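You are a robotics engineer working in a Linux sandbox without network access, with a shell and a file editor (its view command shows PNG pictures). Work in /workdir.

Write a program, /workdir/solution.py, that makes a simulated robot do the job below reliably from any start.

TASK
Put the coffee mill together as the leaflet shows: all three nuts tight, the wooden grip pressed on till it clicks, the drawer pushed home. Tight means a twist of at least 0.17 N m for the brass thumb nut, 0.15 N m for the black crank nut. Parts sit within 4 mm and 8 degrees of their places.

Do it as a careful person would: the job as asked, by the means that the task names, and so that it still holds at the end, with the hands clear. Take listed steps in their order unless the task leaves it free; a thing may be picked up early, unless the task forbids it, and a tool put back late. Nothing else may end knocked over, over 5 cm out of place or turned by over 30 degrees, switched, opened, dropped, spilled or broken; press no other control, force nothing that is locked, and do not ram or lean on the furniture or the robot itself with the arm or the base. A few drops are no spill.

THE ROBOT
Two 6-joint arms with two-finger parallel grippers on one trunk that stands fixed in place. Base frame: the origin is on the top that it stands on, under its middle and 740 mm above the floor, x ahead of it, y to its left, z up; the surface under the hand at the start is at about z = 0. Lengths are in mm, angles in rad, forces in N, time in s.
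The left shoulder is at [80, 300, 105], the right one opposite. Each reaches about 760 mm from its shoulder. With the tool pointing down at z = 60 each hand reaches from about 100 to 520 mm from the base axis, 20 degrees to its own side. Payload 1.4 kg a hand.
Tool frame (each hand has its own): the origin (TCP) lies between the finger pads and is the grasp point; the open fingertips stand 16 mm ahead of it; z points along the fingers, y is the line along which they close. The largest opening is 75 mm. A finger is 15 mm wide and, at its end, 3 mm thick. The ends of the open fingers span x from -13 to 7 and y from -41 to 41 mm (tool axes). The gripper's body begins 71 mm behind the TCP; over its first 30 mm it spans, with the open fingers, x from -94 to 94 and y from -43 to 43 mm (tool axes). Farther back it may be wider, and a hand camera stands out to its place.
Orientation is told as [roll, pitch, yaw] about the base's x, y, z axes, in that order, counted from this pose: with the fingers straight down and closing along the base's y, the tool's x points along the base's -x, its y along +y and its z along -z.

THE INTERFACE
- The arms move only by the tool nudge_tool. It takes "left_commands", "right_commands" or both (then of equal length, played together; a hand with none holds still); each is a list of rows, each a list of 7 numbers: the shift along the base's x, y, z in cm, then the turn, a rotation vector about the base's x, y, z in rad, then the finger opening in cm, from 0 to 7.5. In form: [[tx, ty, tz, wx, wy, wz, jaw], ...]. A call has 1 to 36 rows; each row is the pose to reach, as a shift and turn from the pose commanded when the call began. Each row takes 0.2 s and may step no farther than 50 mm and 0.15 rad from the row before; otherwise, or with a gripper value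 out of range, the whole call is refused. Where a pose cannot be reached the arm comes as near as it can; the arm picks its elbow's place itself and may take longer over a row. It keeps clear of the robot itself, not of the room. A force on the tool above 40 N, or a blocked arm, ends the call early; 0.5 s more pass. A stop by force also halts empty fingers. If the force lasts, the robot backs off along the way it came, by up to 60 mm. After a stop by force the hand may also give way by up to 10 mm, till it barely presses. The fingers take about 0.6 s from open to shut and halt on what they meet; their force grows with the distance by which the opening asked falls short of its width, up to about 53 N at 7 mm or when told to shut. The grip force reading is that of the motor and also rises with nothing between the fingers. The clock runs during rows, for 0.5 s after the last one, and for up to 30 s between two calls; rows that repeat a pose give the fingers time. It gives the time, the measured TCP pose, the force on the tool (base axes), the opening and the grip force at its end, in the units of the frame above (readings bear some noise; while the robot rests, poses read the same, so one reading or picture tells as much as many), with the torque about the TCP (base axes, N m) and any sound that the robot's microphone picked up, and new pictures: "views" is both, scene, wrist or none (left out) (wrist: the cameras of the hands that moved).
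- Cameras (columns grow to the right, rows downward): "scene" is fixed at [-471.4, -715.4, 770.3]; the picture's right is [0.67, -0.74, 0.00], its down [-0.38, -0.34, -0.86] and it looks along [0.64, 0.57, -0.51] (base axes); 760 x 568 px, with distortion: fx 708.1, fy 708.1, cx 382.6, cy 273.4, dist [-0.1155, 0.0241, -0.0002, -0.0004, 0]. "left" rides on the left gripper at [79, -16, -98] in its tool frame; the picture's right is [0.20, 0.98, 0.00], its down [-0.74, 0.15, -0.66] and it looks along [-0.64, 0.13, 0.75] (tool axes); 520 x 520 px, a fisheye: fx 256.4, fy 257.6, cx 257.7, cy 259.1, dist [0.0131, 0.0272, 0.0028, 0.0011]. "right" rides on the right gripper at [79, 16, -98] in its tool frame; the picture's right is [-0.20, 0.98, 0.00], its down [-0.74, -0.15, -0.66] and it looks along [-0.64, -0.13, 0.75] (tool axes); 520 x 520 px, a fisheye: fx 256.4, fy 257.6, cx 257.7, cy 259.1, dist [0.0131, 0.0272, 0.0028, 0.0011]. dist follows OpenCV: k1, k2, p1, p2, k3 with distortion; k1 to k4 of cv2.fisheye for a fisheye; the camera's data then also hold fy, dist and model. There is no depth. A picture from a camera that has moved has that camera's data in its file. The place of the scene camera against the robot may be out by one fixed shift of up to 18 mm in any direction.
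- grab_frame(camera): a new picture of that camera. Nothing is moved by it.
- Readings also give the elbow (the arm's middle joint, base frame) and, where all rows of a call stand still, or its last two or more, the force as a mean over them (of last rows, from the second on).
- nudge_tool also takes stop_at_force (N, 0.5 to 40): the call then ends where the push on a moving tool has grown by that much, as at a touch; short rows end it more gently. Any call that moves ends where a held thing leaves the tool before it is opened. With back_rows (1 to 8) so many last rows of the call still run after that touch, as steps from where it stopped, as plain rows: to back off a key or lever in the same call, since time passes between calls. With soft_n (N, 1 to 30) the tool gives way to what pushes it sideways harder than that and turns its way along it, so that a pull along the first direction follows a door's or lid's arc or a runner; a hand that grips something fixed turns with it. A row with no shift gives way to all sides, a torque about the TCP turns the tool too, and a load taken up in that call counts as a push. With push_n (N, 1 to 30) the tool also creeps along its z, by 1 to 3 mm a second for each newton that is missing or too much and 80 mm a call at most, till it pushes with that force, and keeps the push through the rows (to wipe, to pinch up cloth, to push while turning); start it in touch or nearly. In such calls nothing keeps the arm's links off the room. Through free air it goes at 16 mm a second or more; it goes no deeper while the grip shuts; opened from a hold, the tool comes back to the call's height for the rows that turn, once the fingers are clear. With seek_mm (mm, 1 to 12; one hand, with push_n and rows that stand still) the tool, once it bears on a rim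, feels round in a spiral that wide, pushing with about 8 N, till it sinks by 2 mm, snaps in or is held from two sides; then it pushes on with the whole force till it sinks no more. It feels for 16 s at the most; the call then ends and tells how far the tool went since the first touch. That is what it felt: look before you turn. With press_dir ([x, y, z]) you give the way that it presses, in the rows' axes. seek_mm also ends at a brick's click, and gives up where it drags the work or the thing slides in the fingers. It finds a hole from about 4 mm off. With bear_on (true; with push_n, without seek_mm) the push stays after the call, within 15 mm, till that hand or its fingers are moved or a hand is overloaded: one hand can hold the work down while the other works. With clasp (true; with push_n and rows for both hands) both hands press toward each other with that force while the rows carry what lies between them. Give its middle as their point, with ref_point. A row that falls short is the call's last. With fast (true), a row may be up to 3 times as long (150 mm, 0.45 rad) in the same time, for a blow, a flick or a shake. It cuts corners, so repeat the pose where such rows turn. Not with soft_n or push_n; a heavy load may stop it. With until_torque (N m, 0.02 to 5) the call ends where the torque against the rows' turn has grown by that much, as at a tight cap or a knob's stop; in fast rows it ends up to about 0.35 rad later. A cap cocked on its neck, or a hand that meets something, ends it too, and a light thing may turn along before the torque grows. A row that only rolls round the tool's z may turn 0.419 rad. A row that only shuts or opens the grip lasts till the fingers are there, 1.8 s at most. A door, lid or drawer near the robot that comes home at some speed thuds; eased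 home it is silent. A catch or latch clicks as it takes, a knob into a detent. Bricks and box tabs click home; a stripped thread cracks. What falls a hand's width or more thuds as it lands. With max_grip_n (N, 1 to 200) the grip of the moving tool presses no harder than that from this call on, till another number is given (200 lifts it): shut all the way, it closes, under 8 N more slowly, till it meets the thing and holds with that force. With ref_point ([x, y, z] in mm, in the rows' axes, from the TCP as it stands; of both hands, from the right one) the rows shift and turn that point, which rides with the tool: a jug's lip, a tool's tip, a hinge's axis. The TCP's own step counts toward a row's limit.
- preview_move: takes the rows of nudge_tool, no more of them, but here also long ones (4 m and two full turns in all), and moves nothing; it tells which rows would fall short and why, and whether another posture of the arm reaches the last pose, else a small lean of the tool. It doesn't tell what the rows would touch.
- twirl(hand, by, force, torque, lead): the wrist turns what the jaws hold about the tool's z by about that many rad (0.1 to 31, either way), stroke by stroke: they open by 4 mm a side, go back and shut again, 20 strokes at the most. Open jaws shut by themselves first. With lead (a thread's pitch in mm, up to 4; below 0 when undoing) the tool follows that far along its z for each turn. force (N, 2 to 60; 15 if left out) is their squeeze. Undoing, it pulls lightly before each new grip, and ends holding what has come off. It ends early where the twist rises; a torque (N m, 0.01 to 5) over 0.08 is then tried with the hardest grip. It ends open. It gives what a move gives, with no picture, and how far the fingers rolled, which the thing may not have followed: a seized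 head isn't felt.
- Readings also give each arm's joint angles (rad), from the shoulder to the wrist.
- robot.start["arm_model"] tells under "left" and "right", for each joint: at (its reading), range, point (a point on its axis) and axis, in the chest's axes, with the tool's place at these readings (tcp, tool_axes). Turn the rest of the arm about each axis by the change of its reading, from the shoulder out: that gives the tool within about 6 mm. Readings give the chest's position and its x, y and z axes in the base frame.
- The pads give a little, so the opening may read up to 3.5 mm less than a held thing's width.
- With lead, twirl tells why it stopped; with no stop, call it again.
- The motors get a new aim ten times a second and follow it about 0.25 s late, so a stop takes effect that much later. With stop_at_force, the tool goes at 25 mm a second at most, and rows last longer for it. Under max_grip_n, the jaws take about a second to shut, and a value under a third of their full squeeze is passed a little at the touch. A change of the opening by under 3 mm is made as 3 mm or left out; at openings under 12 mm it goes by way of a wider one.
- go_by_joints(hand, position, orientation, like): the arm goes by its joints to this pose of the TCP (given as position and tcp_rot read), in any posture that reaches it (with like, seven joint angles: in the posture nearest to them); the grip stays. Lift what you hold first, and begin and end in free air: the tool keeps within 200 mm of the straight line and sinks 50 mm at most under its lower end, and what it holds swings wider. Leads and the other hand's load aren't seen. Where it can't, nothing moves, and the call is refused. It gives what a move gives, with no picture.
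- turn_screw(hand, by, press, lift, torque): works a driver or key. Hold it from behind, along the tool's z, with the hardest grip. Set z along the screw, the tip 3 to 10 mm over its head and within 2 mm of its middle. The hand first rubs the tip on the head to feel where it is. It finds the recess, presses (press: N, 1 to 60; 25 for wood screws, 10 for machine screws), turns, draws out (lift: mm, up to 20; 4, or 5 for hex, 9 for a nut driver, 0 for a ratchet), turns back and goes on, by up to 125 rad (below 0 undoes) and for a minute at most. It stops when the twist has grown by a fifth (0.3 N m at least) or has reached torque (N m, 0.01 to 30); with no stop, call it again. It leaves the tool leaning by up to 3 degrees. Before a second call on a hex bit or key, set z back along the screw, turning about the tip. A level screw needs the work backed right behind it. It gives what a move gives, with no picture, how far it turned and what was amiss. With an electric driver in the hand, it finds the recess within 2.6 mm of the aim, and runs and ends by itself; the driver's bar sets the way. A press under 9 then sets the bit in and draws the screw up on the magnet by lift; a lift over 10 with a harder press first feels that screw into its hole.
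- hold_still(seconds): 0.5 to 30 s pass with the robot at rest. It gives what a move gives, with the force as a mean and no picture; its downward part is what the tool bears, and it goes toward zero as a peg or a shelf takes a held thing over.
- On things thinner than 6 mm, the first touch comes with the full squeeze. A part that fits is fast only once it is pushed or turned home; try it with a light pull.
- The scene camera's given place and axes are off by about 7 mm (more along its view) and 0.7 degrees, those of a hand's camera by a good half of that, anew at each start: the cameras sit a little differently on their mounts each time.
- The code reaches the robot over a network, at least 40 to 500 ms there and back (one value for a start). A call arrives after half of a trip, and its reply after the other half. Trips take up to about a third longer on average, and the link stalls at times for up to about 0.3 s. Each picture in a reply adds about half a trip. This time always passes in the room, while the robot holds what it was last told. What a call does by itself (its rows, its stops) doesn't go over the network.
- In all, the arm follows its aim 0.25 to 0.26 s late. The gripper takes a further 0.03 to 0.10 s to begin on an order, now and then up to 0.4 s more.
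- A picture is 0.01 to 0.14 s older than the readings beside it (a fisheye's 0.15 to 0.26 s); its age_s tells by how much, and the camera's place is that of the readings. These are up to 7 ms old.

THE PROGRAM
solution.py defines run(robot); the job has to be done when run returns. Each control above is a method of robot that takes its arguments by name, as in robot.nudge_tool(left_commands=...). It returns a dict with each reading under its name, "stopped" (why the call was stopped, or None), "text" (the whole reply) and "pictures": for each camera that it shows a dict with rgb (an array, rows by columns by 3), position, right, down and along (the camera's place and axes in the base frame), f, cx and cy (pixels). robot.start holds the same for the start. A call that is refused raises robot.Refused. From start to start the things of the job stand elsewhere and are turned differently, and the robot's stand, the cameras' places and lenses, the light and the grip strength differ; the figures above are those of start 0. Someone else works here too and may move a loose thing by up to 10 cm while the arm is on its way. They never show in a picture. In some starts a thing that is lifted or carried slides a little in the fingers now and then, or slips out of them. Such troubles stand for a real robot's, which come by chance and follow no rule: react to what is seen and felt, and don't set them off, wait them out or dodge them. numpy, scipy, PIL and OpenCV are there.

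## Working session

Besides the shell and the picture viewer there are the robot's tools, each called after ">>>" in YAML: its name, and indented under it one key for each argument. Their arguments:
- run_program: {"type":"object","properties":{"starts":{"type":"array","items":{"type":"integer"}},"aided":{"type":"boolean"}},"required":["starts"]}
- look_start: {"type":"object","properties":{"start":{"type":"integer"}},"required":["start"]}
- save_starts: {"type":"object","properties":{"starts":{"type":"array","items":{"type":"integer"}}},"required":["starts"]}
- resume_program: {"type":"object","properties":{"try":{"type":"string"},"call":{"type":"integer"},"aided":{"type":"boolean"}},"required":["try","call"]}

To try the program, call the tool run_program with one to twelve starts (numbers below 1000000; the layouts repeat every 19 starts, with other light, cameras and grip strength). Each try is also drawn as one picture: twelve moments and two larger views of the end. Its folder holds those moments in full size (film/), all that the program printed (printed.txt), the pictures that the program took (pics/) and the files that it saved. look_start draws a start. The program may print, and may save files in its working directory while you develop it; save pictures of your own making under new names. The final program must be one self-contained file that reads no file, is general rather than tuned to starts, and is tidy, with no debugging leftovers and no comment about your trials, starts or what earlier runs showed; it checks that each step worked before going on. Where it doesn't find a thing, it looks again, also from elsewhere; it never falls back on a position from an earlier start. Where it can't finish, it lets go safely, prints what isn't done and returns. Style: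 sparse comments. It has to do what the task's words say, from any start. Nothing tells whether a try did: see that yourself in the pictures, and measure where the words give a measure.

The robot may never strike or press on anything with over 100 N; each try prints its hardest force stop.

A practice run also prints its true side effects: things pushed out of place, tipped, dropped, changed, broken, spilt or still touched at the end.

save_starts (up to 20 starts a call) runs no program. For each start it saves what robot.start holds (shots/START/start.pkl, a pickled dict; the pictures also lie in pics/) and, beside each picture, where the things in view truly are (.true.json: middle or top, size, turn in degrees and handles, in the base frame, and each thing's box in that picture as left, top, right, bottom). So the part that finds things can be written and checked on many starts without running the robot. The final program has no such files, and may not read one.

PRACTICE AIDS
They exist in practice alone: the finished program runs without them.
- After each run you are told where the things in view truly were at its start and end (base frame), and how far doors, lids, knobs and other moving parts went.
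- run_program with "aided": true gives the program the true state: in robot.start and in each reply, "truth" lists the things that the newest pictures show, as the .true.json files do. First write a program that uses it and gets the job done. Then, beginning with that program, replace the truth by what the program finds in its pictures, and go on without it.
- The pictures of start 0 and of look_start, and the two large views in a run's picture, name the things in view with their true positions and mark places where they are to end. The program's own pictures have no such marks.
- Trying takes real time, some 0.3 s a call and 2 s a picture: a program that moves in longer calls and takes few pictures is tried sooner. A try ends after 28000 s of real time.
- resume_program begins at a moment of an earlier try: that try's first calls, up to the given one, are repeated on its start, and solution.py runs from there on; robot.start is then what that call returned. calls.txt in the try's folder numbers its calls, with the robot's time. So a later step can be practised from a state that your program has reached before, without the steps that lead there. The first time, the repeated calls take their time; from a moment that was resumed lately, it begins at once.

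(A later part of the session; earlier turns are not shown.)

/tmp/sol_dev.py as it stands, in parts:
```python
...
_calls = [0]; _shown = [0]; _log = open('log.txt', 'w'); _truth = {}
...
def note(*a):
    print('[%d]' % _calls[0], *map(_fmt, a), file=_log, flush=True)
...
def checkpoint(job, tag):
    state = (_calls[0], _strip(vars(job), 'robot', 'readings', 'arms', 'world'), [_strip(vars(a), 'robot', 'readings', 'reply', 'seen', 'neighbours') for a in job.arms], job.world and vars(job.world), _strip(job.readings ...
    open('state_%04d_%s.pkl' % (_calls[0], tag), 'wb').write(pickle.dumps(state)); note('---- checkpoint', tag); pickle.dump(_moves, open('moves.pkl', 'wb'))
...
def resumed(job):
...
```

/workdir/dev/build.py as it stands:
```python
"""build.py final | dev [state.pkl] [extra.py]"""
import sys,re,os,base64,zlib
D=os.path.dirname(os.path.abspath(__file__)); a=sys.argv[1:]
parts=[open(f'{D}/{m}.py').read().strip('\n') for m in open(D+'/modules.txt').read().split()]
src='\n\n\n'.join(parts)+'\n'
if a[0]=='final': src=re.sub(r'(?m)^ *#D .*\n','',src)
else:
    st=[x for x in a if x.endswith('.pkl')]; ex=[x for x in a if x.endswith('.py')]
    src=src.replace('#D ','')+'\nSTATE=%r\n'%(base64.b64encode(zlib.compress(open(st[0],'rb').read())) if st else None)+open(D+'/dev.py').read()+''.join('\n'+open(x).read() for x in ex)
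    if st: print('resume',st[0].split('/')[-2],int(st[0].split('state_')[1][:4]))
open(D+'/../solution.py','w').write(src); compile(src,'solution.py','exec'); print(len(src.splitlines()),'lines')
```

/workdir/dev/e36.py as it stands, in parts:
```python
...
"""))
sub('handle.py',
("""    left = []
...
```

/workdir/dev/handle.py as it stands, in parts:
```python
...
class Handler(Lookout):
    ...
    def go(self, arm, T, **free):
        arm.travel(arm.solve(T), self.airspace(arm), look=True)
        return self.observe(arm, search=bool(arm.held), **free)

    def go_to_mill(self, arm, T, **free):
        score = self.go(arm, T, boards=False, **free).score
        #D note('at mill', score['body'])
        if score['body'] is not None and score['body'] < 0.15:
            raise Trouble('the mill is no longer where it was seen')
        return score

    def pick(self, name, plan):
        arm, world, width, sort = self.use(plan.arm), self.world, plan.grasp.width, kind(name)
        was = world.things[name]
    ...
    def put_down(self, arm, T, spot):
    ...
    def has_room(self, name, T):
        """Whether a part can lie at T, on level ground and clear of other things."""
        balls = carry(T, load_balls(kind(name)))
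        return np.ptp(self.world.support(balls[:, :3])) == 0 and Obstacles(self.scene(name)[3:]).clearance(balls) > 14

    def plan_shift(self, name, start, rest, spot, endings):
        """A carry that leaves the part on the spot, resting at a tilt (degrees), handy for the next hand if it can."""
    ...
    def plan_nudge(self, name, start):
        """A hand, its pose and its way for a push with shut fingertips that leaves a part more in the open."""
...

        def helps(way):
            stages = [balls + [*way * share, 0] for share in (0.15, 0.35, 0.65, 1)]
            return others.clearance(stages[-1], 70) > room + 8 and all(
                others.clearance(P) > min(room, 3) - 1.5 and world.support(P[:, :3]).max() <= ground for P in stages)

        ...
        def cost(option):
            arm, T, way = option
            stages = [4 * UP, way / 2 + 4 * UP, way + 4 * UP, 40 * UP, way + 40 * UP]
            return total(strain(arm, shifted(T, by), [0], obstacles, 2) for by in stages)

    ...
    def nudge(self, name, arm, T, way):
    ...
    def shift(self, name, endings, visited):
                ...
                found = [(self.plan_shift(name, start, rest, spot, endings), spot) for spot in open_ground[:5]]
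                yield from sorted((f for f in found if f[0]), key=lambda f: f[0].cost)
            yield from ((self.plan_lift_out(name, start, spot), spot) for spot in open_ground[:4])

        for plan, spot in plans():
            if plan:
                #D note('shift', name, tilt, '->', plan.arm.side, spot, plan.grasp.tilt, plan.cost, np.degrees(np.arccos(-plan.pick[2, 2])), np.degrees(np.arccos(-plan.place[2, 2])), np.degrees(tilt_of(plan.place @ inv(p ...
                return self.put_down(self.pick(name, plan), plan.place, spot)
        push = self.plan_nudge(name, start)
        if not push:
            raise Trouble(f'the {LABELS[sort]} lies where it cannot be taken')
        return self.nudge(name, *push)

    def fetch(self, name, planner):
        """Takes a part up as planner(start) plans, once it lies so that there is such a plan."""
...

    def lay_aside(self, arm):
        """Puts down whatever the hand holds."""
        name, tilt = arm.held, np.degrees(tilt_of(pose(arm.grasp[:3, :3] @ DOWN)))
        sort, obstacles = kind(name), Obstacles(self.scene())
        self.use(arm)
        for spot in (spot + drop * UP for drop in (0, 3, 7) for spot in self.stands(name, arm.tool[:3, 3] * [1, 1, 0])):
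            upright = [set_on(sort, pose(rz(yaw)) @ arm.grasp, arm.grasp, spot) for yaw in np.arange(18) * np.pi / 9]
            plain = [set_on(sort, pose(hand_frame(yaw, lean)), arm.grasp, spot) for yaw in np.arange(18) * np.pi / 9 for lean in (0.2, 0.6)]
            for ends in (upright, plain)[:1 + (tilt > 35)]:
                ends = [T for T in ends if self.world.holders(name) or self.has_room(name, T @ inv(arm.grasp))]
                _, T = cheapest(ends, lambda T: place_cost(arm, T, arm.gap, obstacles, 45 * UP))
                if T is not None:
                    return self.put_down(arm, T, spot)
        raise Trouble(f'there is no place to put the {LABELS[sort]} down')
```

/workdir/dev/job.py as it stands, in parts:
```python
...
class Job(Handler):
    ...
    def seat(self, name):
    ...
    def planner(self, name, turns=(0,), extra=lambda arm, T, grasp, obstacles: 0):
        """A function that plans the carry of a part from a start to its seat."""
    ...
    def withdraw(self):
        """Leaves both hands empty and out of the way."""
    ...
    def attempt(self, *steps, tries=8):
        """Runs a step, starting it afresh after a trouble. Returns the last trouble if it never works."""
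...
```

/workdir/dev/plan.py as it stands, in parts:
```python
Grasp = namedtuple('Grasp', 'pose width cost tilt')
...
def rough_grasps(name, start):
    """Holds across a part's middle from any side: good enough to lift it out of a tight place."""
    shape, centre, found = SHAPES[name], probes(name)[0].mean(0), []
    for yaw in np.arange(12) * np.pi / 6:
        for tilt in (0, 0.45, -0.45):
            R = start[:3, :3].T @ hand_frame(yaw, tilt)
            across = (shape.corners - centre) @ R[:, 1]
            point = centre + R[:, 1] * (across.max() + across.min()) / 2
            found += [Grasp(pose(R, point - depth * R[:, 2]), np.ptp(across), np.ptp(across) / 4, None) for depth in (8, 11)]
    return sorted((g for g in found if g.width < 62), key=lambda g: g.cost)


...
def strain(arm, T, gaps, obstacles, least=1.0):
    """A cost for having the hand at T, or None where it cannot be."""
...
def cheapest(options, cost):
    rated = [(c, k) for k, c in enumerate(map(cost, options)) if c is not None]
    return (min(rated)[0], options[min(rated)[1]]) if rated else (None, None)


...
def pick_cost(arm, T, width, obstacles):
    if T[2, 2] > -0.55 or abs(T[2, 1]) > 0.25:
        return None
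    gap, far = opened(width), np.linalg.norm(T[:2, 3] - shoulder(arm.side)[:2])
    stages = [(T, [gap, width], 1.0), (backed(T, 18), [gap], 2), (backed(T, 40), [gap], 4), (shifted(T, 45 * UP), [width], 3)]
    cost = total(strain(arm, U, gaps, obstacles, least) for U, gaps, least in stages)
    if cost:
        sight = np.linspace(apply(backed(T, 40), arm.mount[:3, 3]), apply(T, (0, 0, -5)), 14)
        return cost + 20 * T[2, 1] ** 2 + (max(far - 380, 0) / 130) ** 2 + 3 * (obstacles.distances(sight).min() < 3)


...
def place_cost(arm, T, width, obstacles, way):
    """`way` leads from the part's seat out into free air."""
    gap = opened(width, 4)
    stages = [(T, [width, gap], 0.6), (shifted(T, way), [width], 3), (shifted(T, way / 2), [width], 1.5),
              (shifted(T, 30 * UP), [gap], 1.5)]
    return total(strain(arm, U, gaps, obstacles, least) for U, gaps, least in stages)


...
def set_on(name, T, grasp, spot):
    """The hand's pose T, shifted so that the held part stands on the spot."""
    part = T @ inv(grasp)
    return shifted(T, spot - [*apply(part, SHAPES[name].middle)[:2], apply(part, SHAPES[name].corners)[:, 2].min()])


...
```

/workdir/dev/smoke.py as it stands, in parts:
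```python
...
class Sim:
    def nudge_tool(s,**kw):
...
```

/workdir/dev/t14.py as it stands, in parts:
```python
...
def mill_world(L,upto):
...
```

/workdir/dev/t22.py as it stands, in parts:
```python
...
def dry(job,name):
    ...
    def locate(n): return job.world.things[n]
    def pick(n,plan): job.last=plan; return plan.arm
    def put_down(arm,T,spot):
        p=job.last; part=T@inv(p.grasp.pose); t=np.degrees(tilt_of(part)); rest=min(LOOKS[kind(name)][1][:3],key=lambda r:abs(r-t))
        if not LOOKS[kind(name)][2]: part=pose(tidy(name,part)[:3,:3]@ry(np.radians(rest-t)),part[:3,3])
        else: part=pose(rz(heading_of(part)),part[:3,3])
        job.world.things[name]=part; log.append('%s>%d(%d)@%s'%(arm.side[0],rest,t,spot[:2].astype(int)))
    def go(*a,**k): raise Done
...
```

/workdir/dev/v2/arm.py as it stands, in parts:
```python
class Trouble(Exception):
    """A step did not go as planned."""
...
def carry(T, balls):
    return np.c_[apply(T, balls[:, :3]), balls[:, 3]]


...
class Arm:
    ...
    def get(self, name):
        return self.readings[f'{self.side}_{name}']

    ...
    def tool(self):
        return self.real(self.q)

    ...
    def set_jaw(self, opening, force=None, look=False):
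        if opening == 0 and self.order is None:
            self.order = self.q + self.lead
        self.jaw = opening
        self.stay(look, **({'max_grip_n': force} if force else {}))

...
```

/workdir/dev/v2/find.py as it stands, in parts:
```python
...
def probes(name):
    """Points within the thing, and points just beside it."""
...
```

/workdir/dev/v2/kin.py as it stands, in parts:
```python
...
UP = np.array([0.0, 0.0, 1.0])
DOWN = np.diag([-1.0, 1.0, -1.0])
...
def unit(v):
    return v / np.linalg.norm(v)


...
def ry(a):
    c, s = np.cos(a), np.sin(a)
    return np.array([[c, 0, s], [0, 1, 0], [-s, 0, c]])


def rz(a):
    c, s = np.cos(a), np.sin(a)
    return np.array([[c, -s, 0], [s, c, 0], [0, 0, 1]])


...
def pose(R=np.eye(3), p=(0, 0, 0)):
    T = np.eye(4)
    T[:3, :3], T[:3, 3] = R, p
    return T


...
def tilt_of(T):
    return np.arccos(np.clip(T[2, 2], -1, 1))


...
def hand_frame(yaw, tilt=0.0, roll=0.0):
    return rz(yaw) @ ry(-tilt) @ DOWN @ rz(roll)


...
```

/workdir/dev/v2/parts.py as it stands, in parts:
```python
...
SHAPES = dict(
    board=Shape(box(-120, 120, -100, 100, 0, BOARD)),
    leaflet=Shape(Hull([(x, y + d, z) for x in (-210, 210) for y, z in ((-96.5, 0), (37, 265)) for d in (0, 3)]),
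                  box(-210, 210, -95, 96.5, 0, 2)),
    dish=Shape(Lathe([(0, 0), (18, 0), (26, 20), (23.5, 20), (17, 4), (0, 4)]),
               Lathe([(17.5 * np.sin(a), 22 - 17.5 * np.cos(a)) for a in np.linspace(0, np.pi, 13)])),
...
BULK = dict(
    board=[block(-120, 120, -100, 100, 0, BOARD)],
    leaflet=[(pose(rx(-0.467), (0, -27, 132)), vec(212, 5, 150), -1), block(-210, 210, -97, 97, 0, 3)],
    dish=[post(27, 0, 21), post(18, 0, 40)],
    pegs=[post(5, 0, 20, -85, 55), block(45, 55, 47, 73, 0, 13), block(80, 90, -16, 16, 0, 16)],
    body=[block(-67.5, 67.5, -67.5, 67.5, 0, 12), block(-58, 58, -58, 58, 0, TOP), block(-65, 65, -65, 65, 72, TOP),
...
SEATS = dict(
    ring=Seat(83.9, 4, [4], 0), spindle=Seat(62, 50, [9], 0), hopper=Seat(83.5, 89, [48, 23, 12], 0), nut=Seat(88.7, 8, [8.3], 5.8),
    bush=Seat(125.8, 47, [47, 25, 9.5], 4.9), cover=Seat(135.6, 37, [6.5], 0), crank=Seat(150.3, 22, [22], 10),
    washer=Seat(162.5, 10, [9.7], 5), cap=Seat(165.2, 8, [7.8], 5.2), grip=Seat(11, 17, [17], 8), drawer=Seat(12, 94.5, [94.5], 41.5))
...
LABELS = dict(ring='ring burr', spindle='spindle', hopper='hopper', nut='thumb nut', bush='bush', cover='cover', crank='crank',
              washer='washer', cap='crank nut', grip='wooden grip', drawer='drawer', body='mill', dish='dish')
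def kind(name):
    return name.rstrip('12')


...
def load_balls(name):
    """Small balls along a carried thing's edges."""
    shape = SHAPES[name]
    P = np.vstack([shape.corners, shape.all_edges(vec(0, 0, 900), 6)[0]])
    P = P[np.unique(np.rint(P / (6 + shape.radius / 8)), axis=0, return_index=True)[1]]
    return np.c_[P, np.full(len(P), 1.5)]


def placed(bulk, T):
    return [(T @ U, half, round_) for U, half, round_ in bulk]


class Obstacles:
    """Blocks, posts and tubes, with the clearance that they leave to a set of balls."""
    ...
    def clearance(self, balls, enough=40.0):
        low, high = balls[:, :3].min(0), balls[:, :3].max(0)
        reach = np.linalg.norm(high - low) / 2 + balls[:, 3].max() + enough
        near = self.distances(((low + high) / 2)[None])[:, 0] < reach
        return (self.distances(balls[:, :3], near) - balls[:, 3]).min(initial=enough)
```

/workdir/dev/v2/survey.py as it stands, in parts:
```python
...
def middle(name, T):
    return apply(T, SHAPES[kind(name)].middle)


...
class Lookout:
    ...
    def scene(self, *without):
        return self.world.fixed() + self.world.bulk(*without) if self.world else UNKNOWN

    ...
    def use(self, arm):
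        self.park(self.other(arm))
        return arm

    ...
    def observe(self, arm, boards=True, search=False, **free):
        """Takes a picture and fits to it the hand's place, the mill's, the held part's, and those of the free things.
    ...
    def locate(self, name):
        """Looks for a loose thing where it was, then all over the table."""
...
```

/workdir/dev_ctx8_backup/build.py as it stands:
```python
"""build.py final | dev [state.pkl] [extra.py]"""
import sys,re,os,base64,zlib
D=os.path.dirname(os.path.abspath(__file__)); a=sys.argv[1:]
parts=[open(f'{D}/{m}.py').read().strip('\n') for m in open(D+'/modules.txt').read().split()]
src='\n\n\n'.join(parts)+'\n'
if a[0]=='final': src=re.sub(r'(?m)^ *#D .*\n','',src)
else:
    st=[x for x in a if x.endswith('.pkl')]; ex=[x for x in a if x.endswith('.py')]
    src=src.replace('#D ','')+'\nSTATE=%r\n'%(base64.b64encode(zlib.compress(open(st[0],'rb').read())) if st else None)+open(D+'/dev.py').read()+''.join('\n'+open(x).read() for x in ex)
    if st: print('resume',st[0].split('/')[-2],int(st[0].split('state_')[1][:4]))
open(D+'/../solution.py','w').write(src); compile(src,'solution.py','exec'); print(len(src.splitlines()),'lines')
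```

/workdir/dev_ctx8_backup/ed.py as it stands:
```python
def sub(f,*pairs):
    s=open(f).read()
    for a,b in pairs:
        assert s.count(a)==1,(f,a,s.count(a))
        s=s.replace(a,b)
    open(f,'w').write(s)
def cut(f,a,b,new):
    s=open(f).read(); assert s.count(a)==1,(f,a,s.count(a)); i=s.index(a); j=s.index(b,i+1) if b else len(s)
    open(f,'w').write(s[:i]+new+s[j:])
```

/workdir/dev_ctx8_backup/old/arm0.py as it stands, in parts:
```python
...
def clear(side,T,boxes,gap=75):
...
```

View /tmp/b.png

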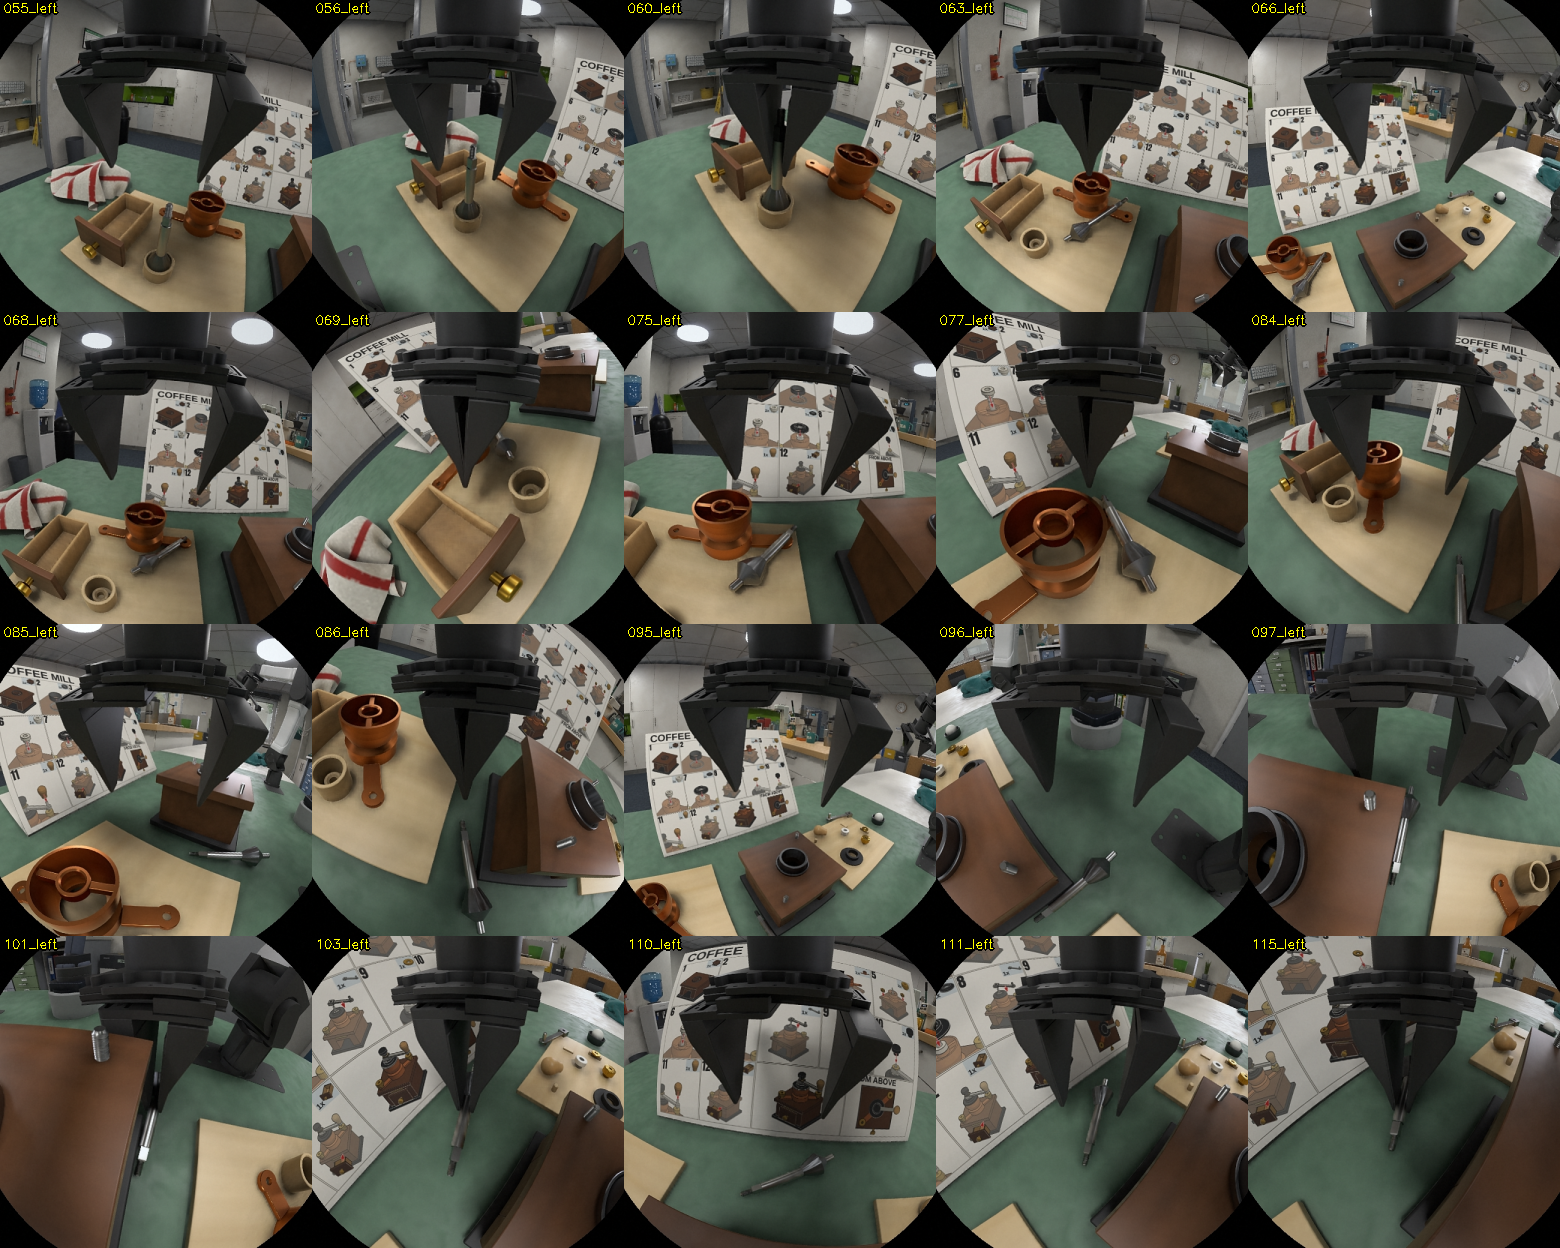

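View /tmp/a.png

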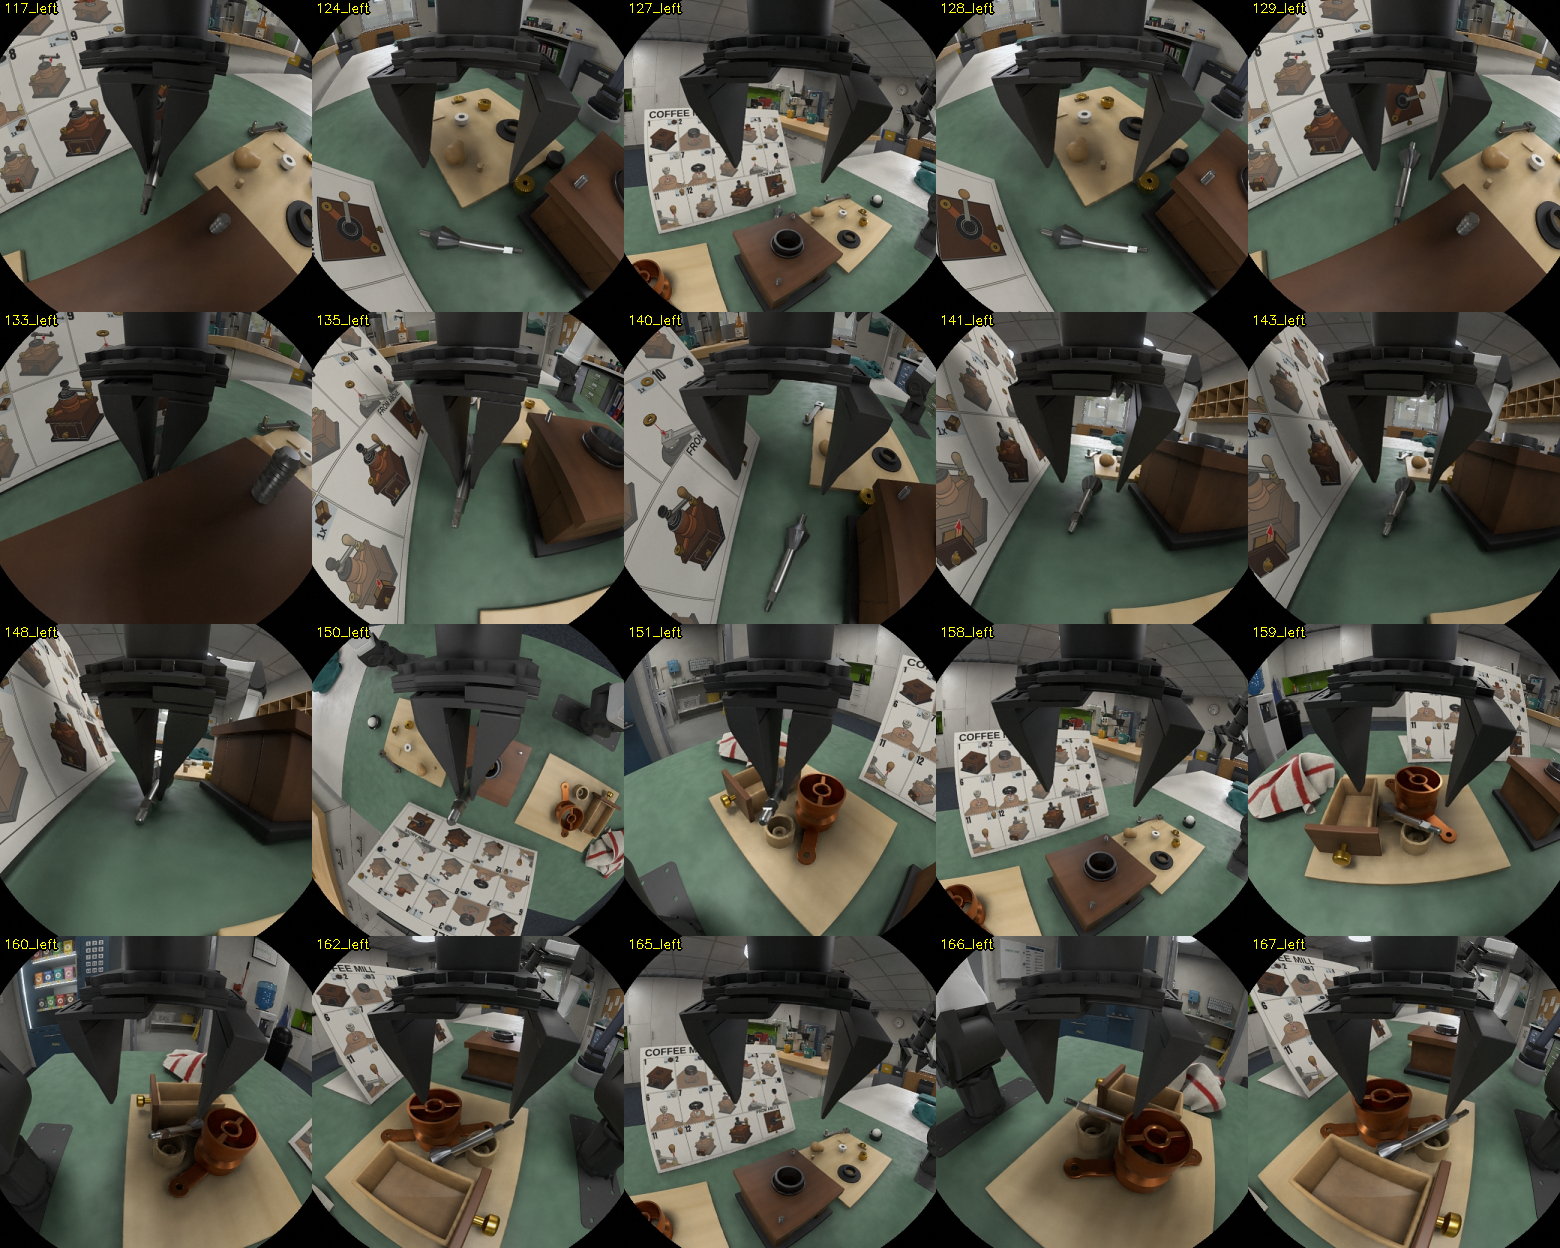

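```bash
cd /workdir/dev; cat > ../solution.py <<'EOF'
def run(robot):
    r = robot.start
    print({k: v for k, v in r.items() if k.startswith('left_') }, r.get('stopped'))
    r = robot.nudge_tool(left_commands=[[0, 0, 0, 0, 0, 0, 0]], views='both')
    for t in r['truth']:
        if any(w in t['name'] for w in ('burr spindle', 'hopper', 'burr board')): print({k: v for k, v in t.items() if k != 'box'})
EOF
grep -n "spindle" parts.py find.py | cut -c1-260
```

```text
parts.py:29:    spindle=Shape(
parts.py:73:    ring=[post(22, 0, 16)], spindle=[post(13.5, 0, 35), post(5, 0, 88), post(4, 0, 111)], cup=[post(18, 0, 33)],
parts.py:87:    ring=Seat(83.9, 4, [4], 0), spindle=Seat(62, 50, [9], 0), hopper=Seat(83.5, 89, [48, 23, 12], 0), nut=Seat(88.7, 8, [8.3], 5.8),
parts.py:91:PIVOTS = dict(spindle=(0, 0, 0), crank=(0, 0, 6))
parts.py:93:LABELS = dict(ring='ring burr', spindle='spindle', hopper='hopper', nut='thumb nut', bush='bush', cover='cover', crank='crank',
find.py:18:    spindle=(['steel', 'black', 'white'], [0, 97], 0), ring=(['steel', 'black', 'white'], [0, 180, 22], 0), crank=(['steel', 'white'], [0], 360),
find.py:88:    return 0.3 * max(colour_fit(name, views, T) - 0.4, 0) if name in ('spindle', 'crank') else 0
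```

>>> resume_program:
  try: "058_start211"
  call: 120
  aided: true

```text
start 211: the program ran to its end; ended at 532 s after 1 calls; force stops 0; side effects: mill spindle is still touched; picture: runs/060_start211/film.png
truly, at the start (base frame, mm): coffee mill body middle [260.0, 120.0, 49.0], turned -90.0 degrees; ring burr middle [225.0, 231.0, 16.0], turned -121.0 degrees; burr spindle middle [230.0, 345.0, 64.0], turned -90.0 degrees; copper hopper middle [342.0, 315.0, 34.0], turned -90.0 degrees; spindle bush middle [311.0, -122.0, 17.0], turned -16.0 degrees; hopper cover middle [241.0, -66.0, 15.0], turned 171.0 degrees; mill crank middle [382.0, -185.0, 20.0], turned 72.0 degrees; brass washer middle [280.0, -195.0, 18.0], turned -90.0 degrees; grounds drawer middle [254.0, 422.0, 31.0], turned -90.0 degrees; brass thumb nut middle [301.0, 25.0, 10.0], turned -103.0 degrees; brass thumb nut middle [250.0, -144.0, 18.0], turned 82.0 degrees; black crank nut middle [229.0, 20.0, 12.0], turned 105.0 degrees; wooden crank grip middle [354.0, -58.0, 21.0], turned -172.0 degrees; table football ball middle [281.0, -305.0, 22.0], turned 79.0 degrees; small ball dish middle [281.0, -305.0, 10.0], turned -101.0 degrees; burr board middle [280.0, 350.0, 17.0], turned -90.0 degrees
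truly, at the end (base frame, mm): coffee mill body middle [261.0, 115.0, 49.0], turned -88.0 degrees; ring burr middle [261.0, 114.0, 92.0], turned 157.0 degrees; burr spindle middle [233.0, 348.0, 40.0], turned -80.0 degrees; copper hopper middle [291.0, 339.0, 34.0], turned -147.0 degrees; spindle bush middle [311.0, -122.0, 17.0], turned -16.0 degrees; hopper cover middle [241.0, -66.0, 15.0], turned 171.0 degrees; mill crank middle [382.0, -185.0, 20.0], turned 72.0 degrees; brass washer middle [280.0, -195.0, 18.0], turned -90.0 degrees; grounds drawer middle [253.0, 422.0, 31.0], turned -90.0 degrees; brass thumb nut middle [301.0, 25.0, 10.0], turned -103.0 degrees; brass thumb nut middle [250.0, -144.0, 18.0], turned 82.0 degrees; black crank nut middle [229.0, 20.0, 12.0], turned 105.0 degrees; wooden crank grip middle [354.0, -58.0, 21.0], turned -172.0 degrees; burr board middle [279.0, 350.0, 17.0], turned -90.0 degrees; red-striped towel middle [346.0, 571.0, 20.0], its own corners [[441.0, 648.0, 2.0], [374.0, 563.0, 1.0], [283.0, 493.0, 1.0], [299.0, 680.0, 1.0]], 24% lying open; small ball dish middle [281.0, -305.0, 10.0], turned -101.0 degrees
{'left_position': [227.6, 343.6, 53.0], 'left_tcp_rot': [-0.019, -0.232, 0.723], 'left_contact_force': [-1.3, -0.1, -2.4], 'left_torque': [-0.02, 0.0, -0.02], 'left_finger_gap': 8.7, 'left_gripper_force': 56.6, 'left_joint angles': [-0.281, -0.421, 0.0, 2.426, 0.918, 1.651, 0.429], 'left_elbow': [-23.9, 276.1, 345.9]} stopped in row 5 (left hand): the force on the tool changed by as much as was asked; the commanded pose now lies on the row's line, as far along as the tool got
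{'name': 'burr spindle', 'centre': [234.0, 348.0, 40.0], 'size': [27.0, 27.0, 111.0], 'yaw': -80.0, 'tilt': 83, 'foot_top_z': [18.0, 62.0]}
{'name': 'copper hopper', 'centre': [291.0, 339.0, 34.0], 'size': [155.0, 61.0, 52.0], 'yaw': -147.0, 'tilt': 0, 'foot_top_z': [8.0, 60.0]}
{'name': 'hopper cover', 'centre': [241.0, -66.0, 15.0], 'size': [61.0, 61.0, 13.0], 'yaw': 171.0, 'tilt': 0, 'foot_top_z': [8.0, 21.0]}
{'name': 'burr board', 'centre': [279.0, 350.0, 17.0], 'size': [240.0, 200.0, 33.0], 'yaw': -90.0, 'tilt': 0, 'foot_top_z': [0.0, 33.0]}
```

```bash
cd /workdir/dev; sed -n 29,33p parts.py; sed -n 96,113p parts.py; cat > e37.py <<'EOF'
from ed import *
cut('handle.py', "    def lay_aside(self, arm):", None, '''    def lay_aside(self, arm):
        """Puts down whatever the hand holds: upright on its holder if it has one, or else on open ground."""
        name, tilt = arm.held, np.degrees(tilt_of(pose(arm.grasp[:3, :3] @ DOWN)))
        sort, obstacles, turns = kind(name), Obstacles(self.scene()), np.arange(18) * np.pi / 9
        upright = [pose(rz(yaw)) @ arm.grasp for yaw in turns]
        plain = [pose(hand_frame(yaw, lean)) for yaw in turns for lean in (0.2, 0.6, -0.4)[:2 + (name == 'spindle')]]
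        holders = [T[:3, 3] for T in self.world.holders(name)]

        def cost(T):
            part = T @ inv(arm.grasp)
            if tilt_of(part) < 0.3 if spots is holders else (name != 'spindle' or tilt_of(part) > 1.1) and self.has_room(name, part):
                return place_cost(arm, T, arm.gap, obstacles, 45 * UP)

        self.use(arm)
        for spots in (holders, self.spots(name, arm.tool[:3, 3] * [1, 1, 0])):
            for spot in (spot + drop * UP for drop in (0, 3, 7) for spot in spots):
                for hands in (upright, plain)[:1 + (tilt > 35)]:
                    _, T = cheapest([set_on(sort, T, arm.grasp, spot) for T in hands], cost)
                    if T is not None:
                        return self.put_down(arm, T, spot)
        raise Trouble(f'there is no place to put the {LABELS[sort]} down')
''')
sub('handle.py',
("""        score = self.go(arm, T, boards=False, **free).score
        #D note('at mill', score['body'])
        if score['body'] is not None and score['body'] < 0.15:
""", """        score = self.go(arm, T, boards=False, **free).score
        #D note('at mill', score['body'])
        if score['body'] is not None and score['body'] < 0.15:
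            arm.drift = np.eye(4)
            score = self.observe(arm, **free).score
            #D note('at mill, with boards', score['body'])
        if score['body'] is not None and score['body'] < 0.15:
"""),
("""            stages = [balls + [*way * share, 0] for share in (0.15, 0.35, 0.65, 1)]
""", """            stages = [balls + [*by, 0] for by in steps(way)]
"""),
("""        def helps(way):
""", """        def steps(way):
            return np.linspace(0 * way, way, int(np.linalg.norm(way) / 11) + 2)

        def helps(way):
"""),
("""            stages = [4 * UP, way / 2 + 4 * UP, way + 4 * UP, 40 * UP, way + 40 * UP]
""", """            stages = [*steps(way) + 4 * UP, 40 * UP, way + 40 * UP]
"""),
("""        push = self.plan_nudge(name, start)
        if not push:
            raise Trouble(f'the {LABELS[sort]} lies where it cannot be taken')
        return self.nudge(name, *push)
""", """        if not self.clear_around(name):
            push = self.plan_nudge(name, start)
            if not push:
                raise Trouble(f'the {LABELS[sort]} lies where it cannot be taken')
            self.nudge(name, *push)

    def clear_around(self, name):
        \"\"\"Moves away another of the mill's parts that crowds this one. Returns whether it did.\"\"\"
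        world = self.world
        balls = carry(world.things[name], load_balls(kind(name)))
        gaps = {other: Obstacles(placed(BULK[kind(other)], T)).clearance(balls) for other, T in world.things.items()
                if kind(other) in SEATS and other not in (name, *world.fitted) and not world.holders(other)}
        for other in sorted((other for other in gaps if gaps[other] < 28), key=gaps.get):
            start = self.locate(other)
            for spot in self.spots(other, middle(other, start)):
                far = np.linalg.norm(balls[:, :3] - spot, axis=1).min() > 45 + SHAPES[kind(other)].radius
                plan = far and self.plan_shift(other, start, np.degrees(tilt_of(start)), spot, [])
                if plan:
                    #D note('clear', other, 'from', name, gaps[other], plan.arm.side, spot)
                    self.put_down(self.pick(other, plan), plan.place, spot)
                    return True
        return False
"""),
)
sub('plan.py',
("""    shape, centre, found = SHAPES[name], probes(name)[0].mean(0), []
""", """    shape, centre, found = SHAPES[name], probes(name)[0].mean(0), []
    if name == 'spindle':
        frames = [hand_frame(0, np.radians(tilt)) for tilt in (90, -90, 65, -65, 115, -115)]
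        return [Grasp(pose(R, height * UP - depth * R[:, 2]), width, 2 + abs(height - 45) / 20, None) for R in frames
                for height, width in ((45, 9.8), (62, 9.8), (22, 27), (84, 9.8), (100, 8)) for depth in (9, 12.5)]
"""),
("abs(T[2, 1]) > 0.25:", "abs(T[2, 1]) > 0.45:"),
)
EOF
python e37.py; grep -n "def probes" -B1 -A12 find.py
```

```text
    spindle=Shape(
        Lathe([(0, 0), (3, 0), (3, 13.8), (5, 13.8), (13.2, 23), (13.2, 24), (5.4, 42.2), (4.9, 42.2), (4.9, 88.3), (0, 88.3)]),
        box(-3.25, 3.25, -3.25, 3.25, 87.3, 98.5), tube(0, 2.9, 97.5, 110.2)),
    cup=Shape(tube(14.8, 17.9, BOARD, 33)),
    hopper=Shape(

def kind(name):
    return name.rstrip('12')


@lru_cache(None)
def load_balls(name):
    """Small balls along a carried thing's edges."""
    shape = SHAPES[name]
    P = np.vstack([shape.corners, shape.all_edges(vec(0, 0, 900), 6)[0]])
    P = P[np.unique(np.rint(P / (6 + shape.radius / 8)), axis=0, return_index=True)[1]]
    return np.c_[P, np.full(len(P), 1.5)]


def placed(bulk, T):
    return [(T @ U, half, round_) for U, half, round_ in bulk]


50-@lru_cache(None)
51:def probes(name):
52-    """Points within the thing, and points just beside it."""
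53-    shape = SHAPES[name]
54-    gap = 3 + shape.radius / 20
55-    P = np.random.default_rng(1).uniform(shape.low - 2 * gap, np.minimum(shape.high, [300, 300, 110]) + 2 * gap, (60000, 3))
56-    off = np.min([Obstacles([item]).distances(P)[0] for item in BULK[name]], 0)
57-    within = shape.inside(P) & (P[:, 2] < 110)
58-    return P[within][:90], P[(off > gap) & (off < 2 * gap)][:130]
59-
60-
61-def rests(name):
62-    """The ways it can lie on a level top, its middle above the origin."""
63-    shape, (_, tilts, period) = SHAPES[name], LOOKS[name]
```

```bash
cd /workdir/dev; python - <<'EOF'
from ed import *
sub('plan.py', ("""None) for R in frames
                for height, width in ((45, 9.8), (62, 9.8), (22, 27), (84, 9.8), (100, 8)) for depth in (9, 12.5)]
""", """None)
                for height, width in ((50, 9.8), (64, 9.8), (23, 26.4), (82, 9.8), (98, 7)) for R in frames for depth in (9, 12.5)]
"""))
s=open('t22.py').read()
s=s.replace("def pick(n,plan): job.last=plan; return plan.arm","def pick(n,plan): job.last=plan; job.lastn=n; return plan.arm").replace("        p=job.last; part=T@inv","        name=job.lastn; p=job.last; part=T@inv").replace("log.append('%s>%d(%d)@%s'%(arm.side[0],","log.append('%s>%d(%d)@%s'%(name[:3]+':'+arm.side[0]+('*' if p.grasp.tilt is None else ''),")
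open('t22.py','w').write(s)
EOF
cat > t61.py <<'EOF'
from t56 import *
job=mill_world(2,['ring']); w=job.world
h=w.things['hopper'][:3,3]; print(h, w.cup[:3,3], w.things['body'][:3,3])
for foot,tip in (((-52,-28,14),(40,-72,22)),((-75,-20,15),(20,-45,20))):
    job=mill_world(2,['ring']); w=job.world
    a,b=h*[1,1,0]+foot,h*[1,1,0]+tip; z=unit(b-a)
    w.things['spindle']=pose(rz(np.arctan2(z[1],z[0]))@ry(np.arccos(z[2])),a+4*UP)
    print(dry(job,'spindle'),flush=True)
EOF
cat > x9.py <<'EOF'
def _run(robot):
    job = resumed(Job(robot)); job.step = 0
    job.attempt(job.survey); job.attempt(job.put_on, 'ring')
    w = job.world; r = np.random.default_rng(int(w.home[0, 3] * 100) + SEED)
    def drop(share):
        if 'spindle' in w.fitted:
            del w.fitted['spindle']; w.perched.add('spindle')
        plan = job.fetch('spindle', job.planner('spindle')); arm = plan.arm
        a, b = w.cup[:3, 3], job.seat('spindle')[:3, 3]
        p = a + (b - a) * share + r.normal(size=3) * [12, 12, 0]; p[2] = a[2] + 50 + 60 * share
        _, T = cheapest([set_on('spindle', pose(rz(y)) @ arm.grasp, arm.grasp, p) for y in np.arange(18) * np.pi / 9], lambda T: strain(arm, T, [30], Obstacles(job.scene()), 5))
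        job.go(arm, T); arm.lost['spindle'] = arm.part; arm.held = None; arm.set_jaw(30); note('DROPPED', p)
        job.withdraw()
    out = []
    for k in range(2):
        note('===== drop'); t = job.attempt(drop, r.uniform(0.12, 0.5), tries=1); _troubles.clear()
        if t: out.append(('drop', str(t))); break
        note('===== recover'); job.step = 2; checkpoint(job, 'step%d' % k); n = _calls[0]
        try: t = job.attempt(job.put_on, 'spindle', tries=6)
        except Trouble as e: t = e
        out.append((str(t or 'ok'), _calls[0] - n, list(_troubles))); _troubles.clear(); job.withdraw()
        if t: break
    print(out)
SEED = 0
EOF
(timeout 170 ./py t61.py > /tmp/o1 2>&1 &); timeout 170 ./py t56.py spindle 1,2 2 4 13 2>&1 | cut -c1-250; cat /tmp/o1
```

```text
2 spindle 1 97 [248 294] -142 | l 9.3 tilt 37/59 0s
2 spindle 2 97 [278 275] -30 | spi:l>97(97)@[390  84] r 10.1 tilt 41/54 31s
4 spindle 1 97 [339 314] -63 | spi:l>97(97)@[150  26] r 8.9 tilt 37/59 47s
4 spindle 2 97 [333 316] 110 | spi:l>97(97)@[150  26] l 8.6 tilt 37/59 56s
13 spindle 1 97 [435 149] -104 | spi:l>97(97)@[375 312] l 8.6 tilt 37/59 28s
[337.16 317.     8.41] [225.55 346.78   8.  ] [256.44 120.88   0.  ]
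l 10.6 tilt 18/70 0s
spi:l*>97(87)@[390  84] spi:l*>97(97)@[390 129] r 10.7 tilt 41/54 29s
```

```bash
cd /workdir/dev; python build.py dev x9.py
```

```text
3077 lines
```

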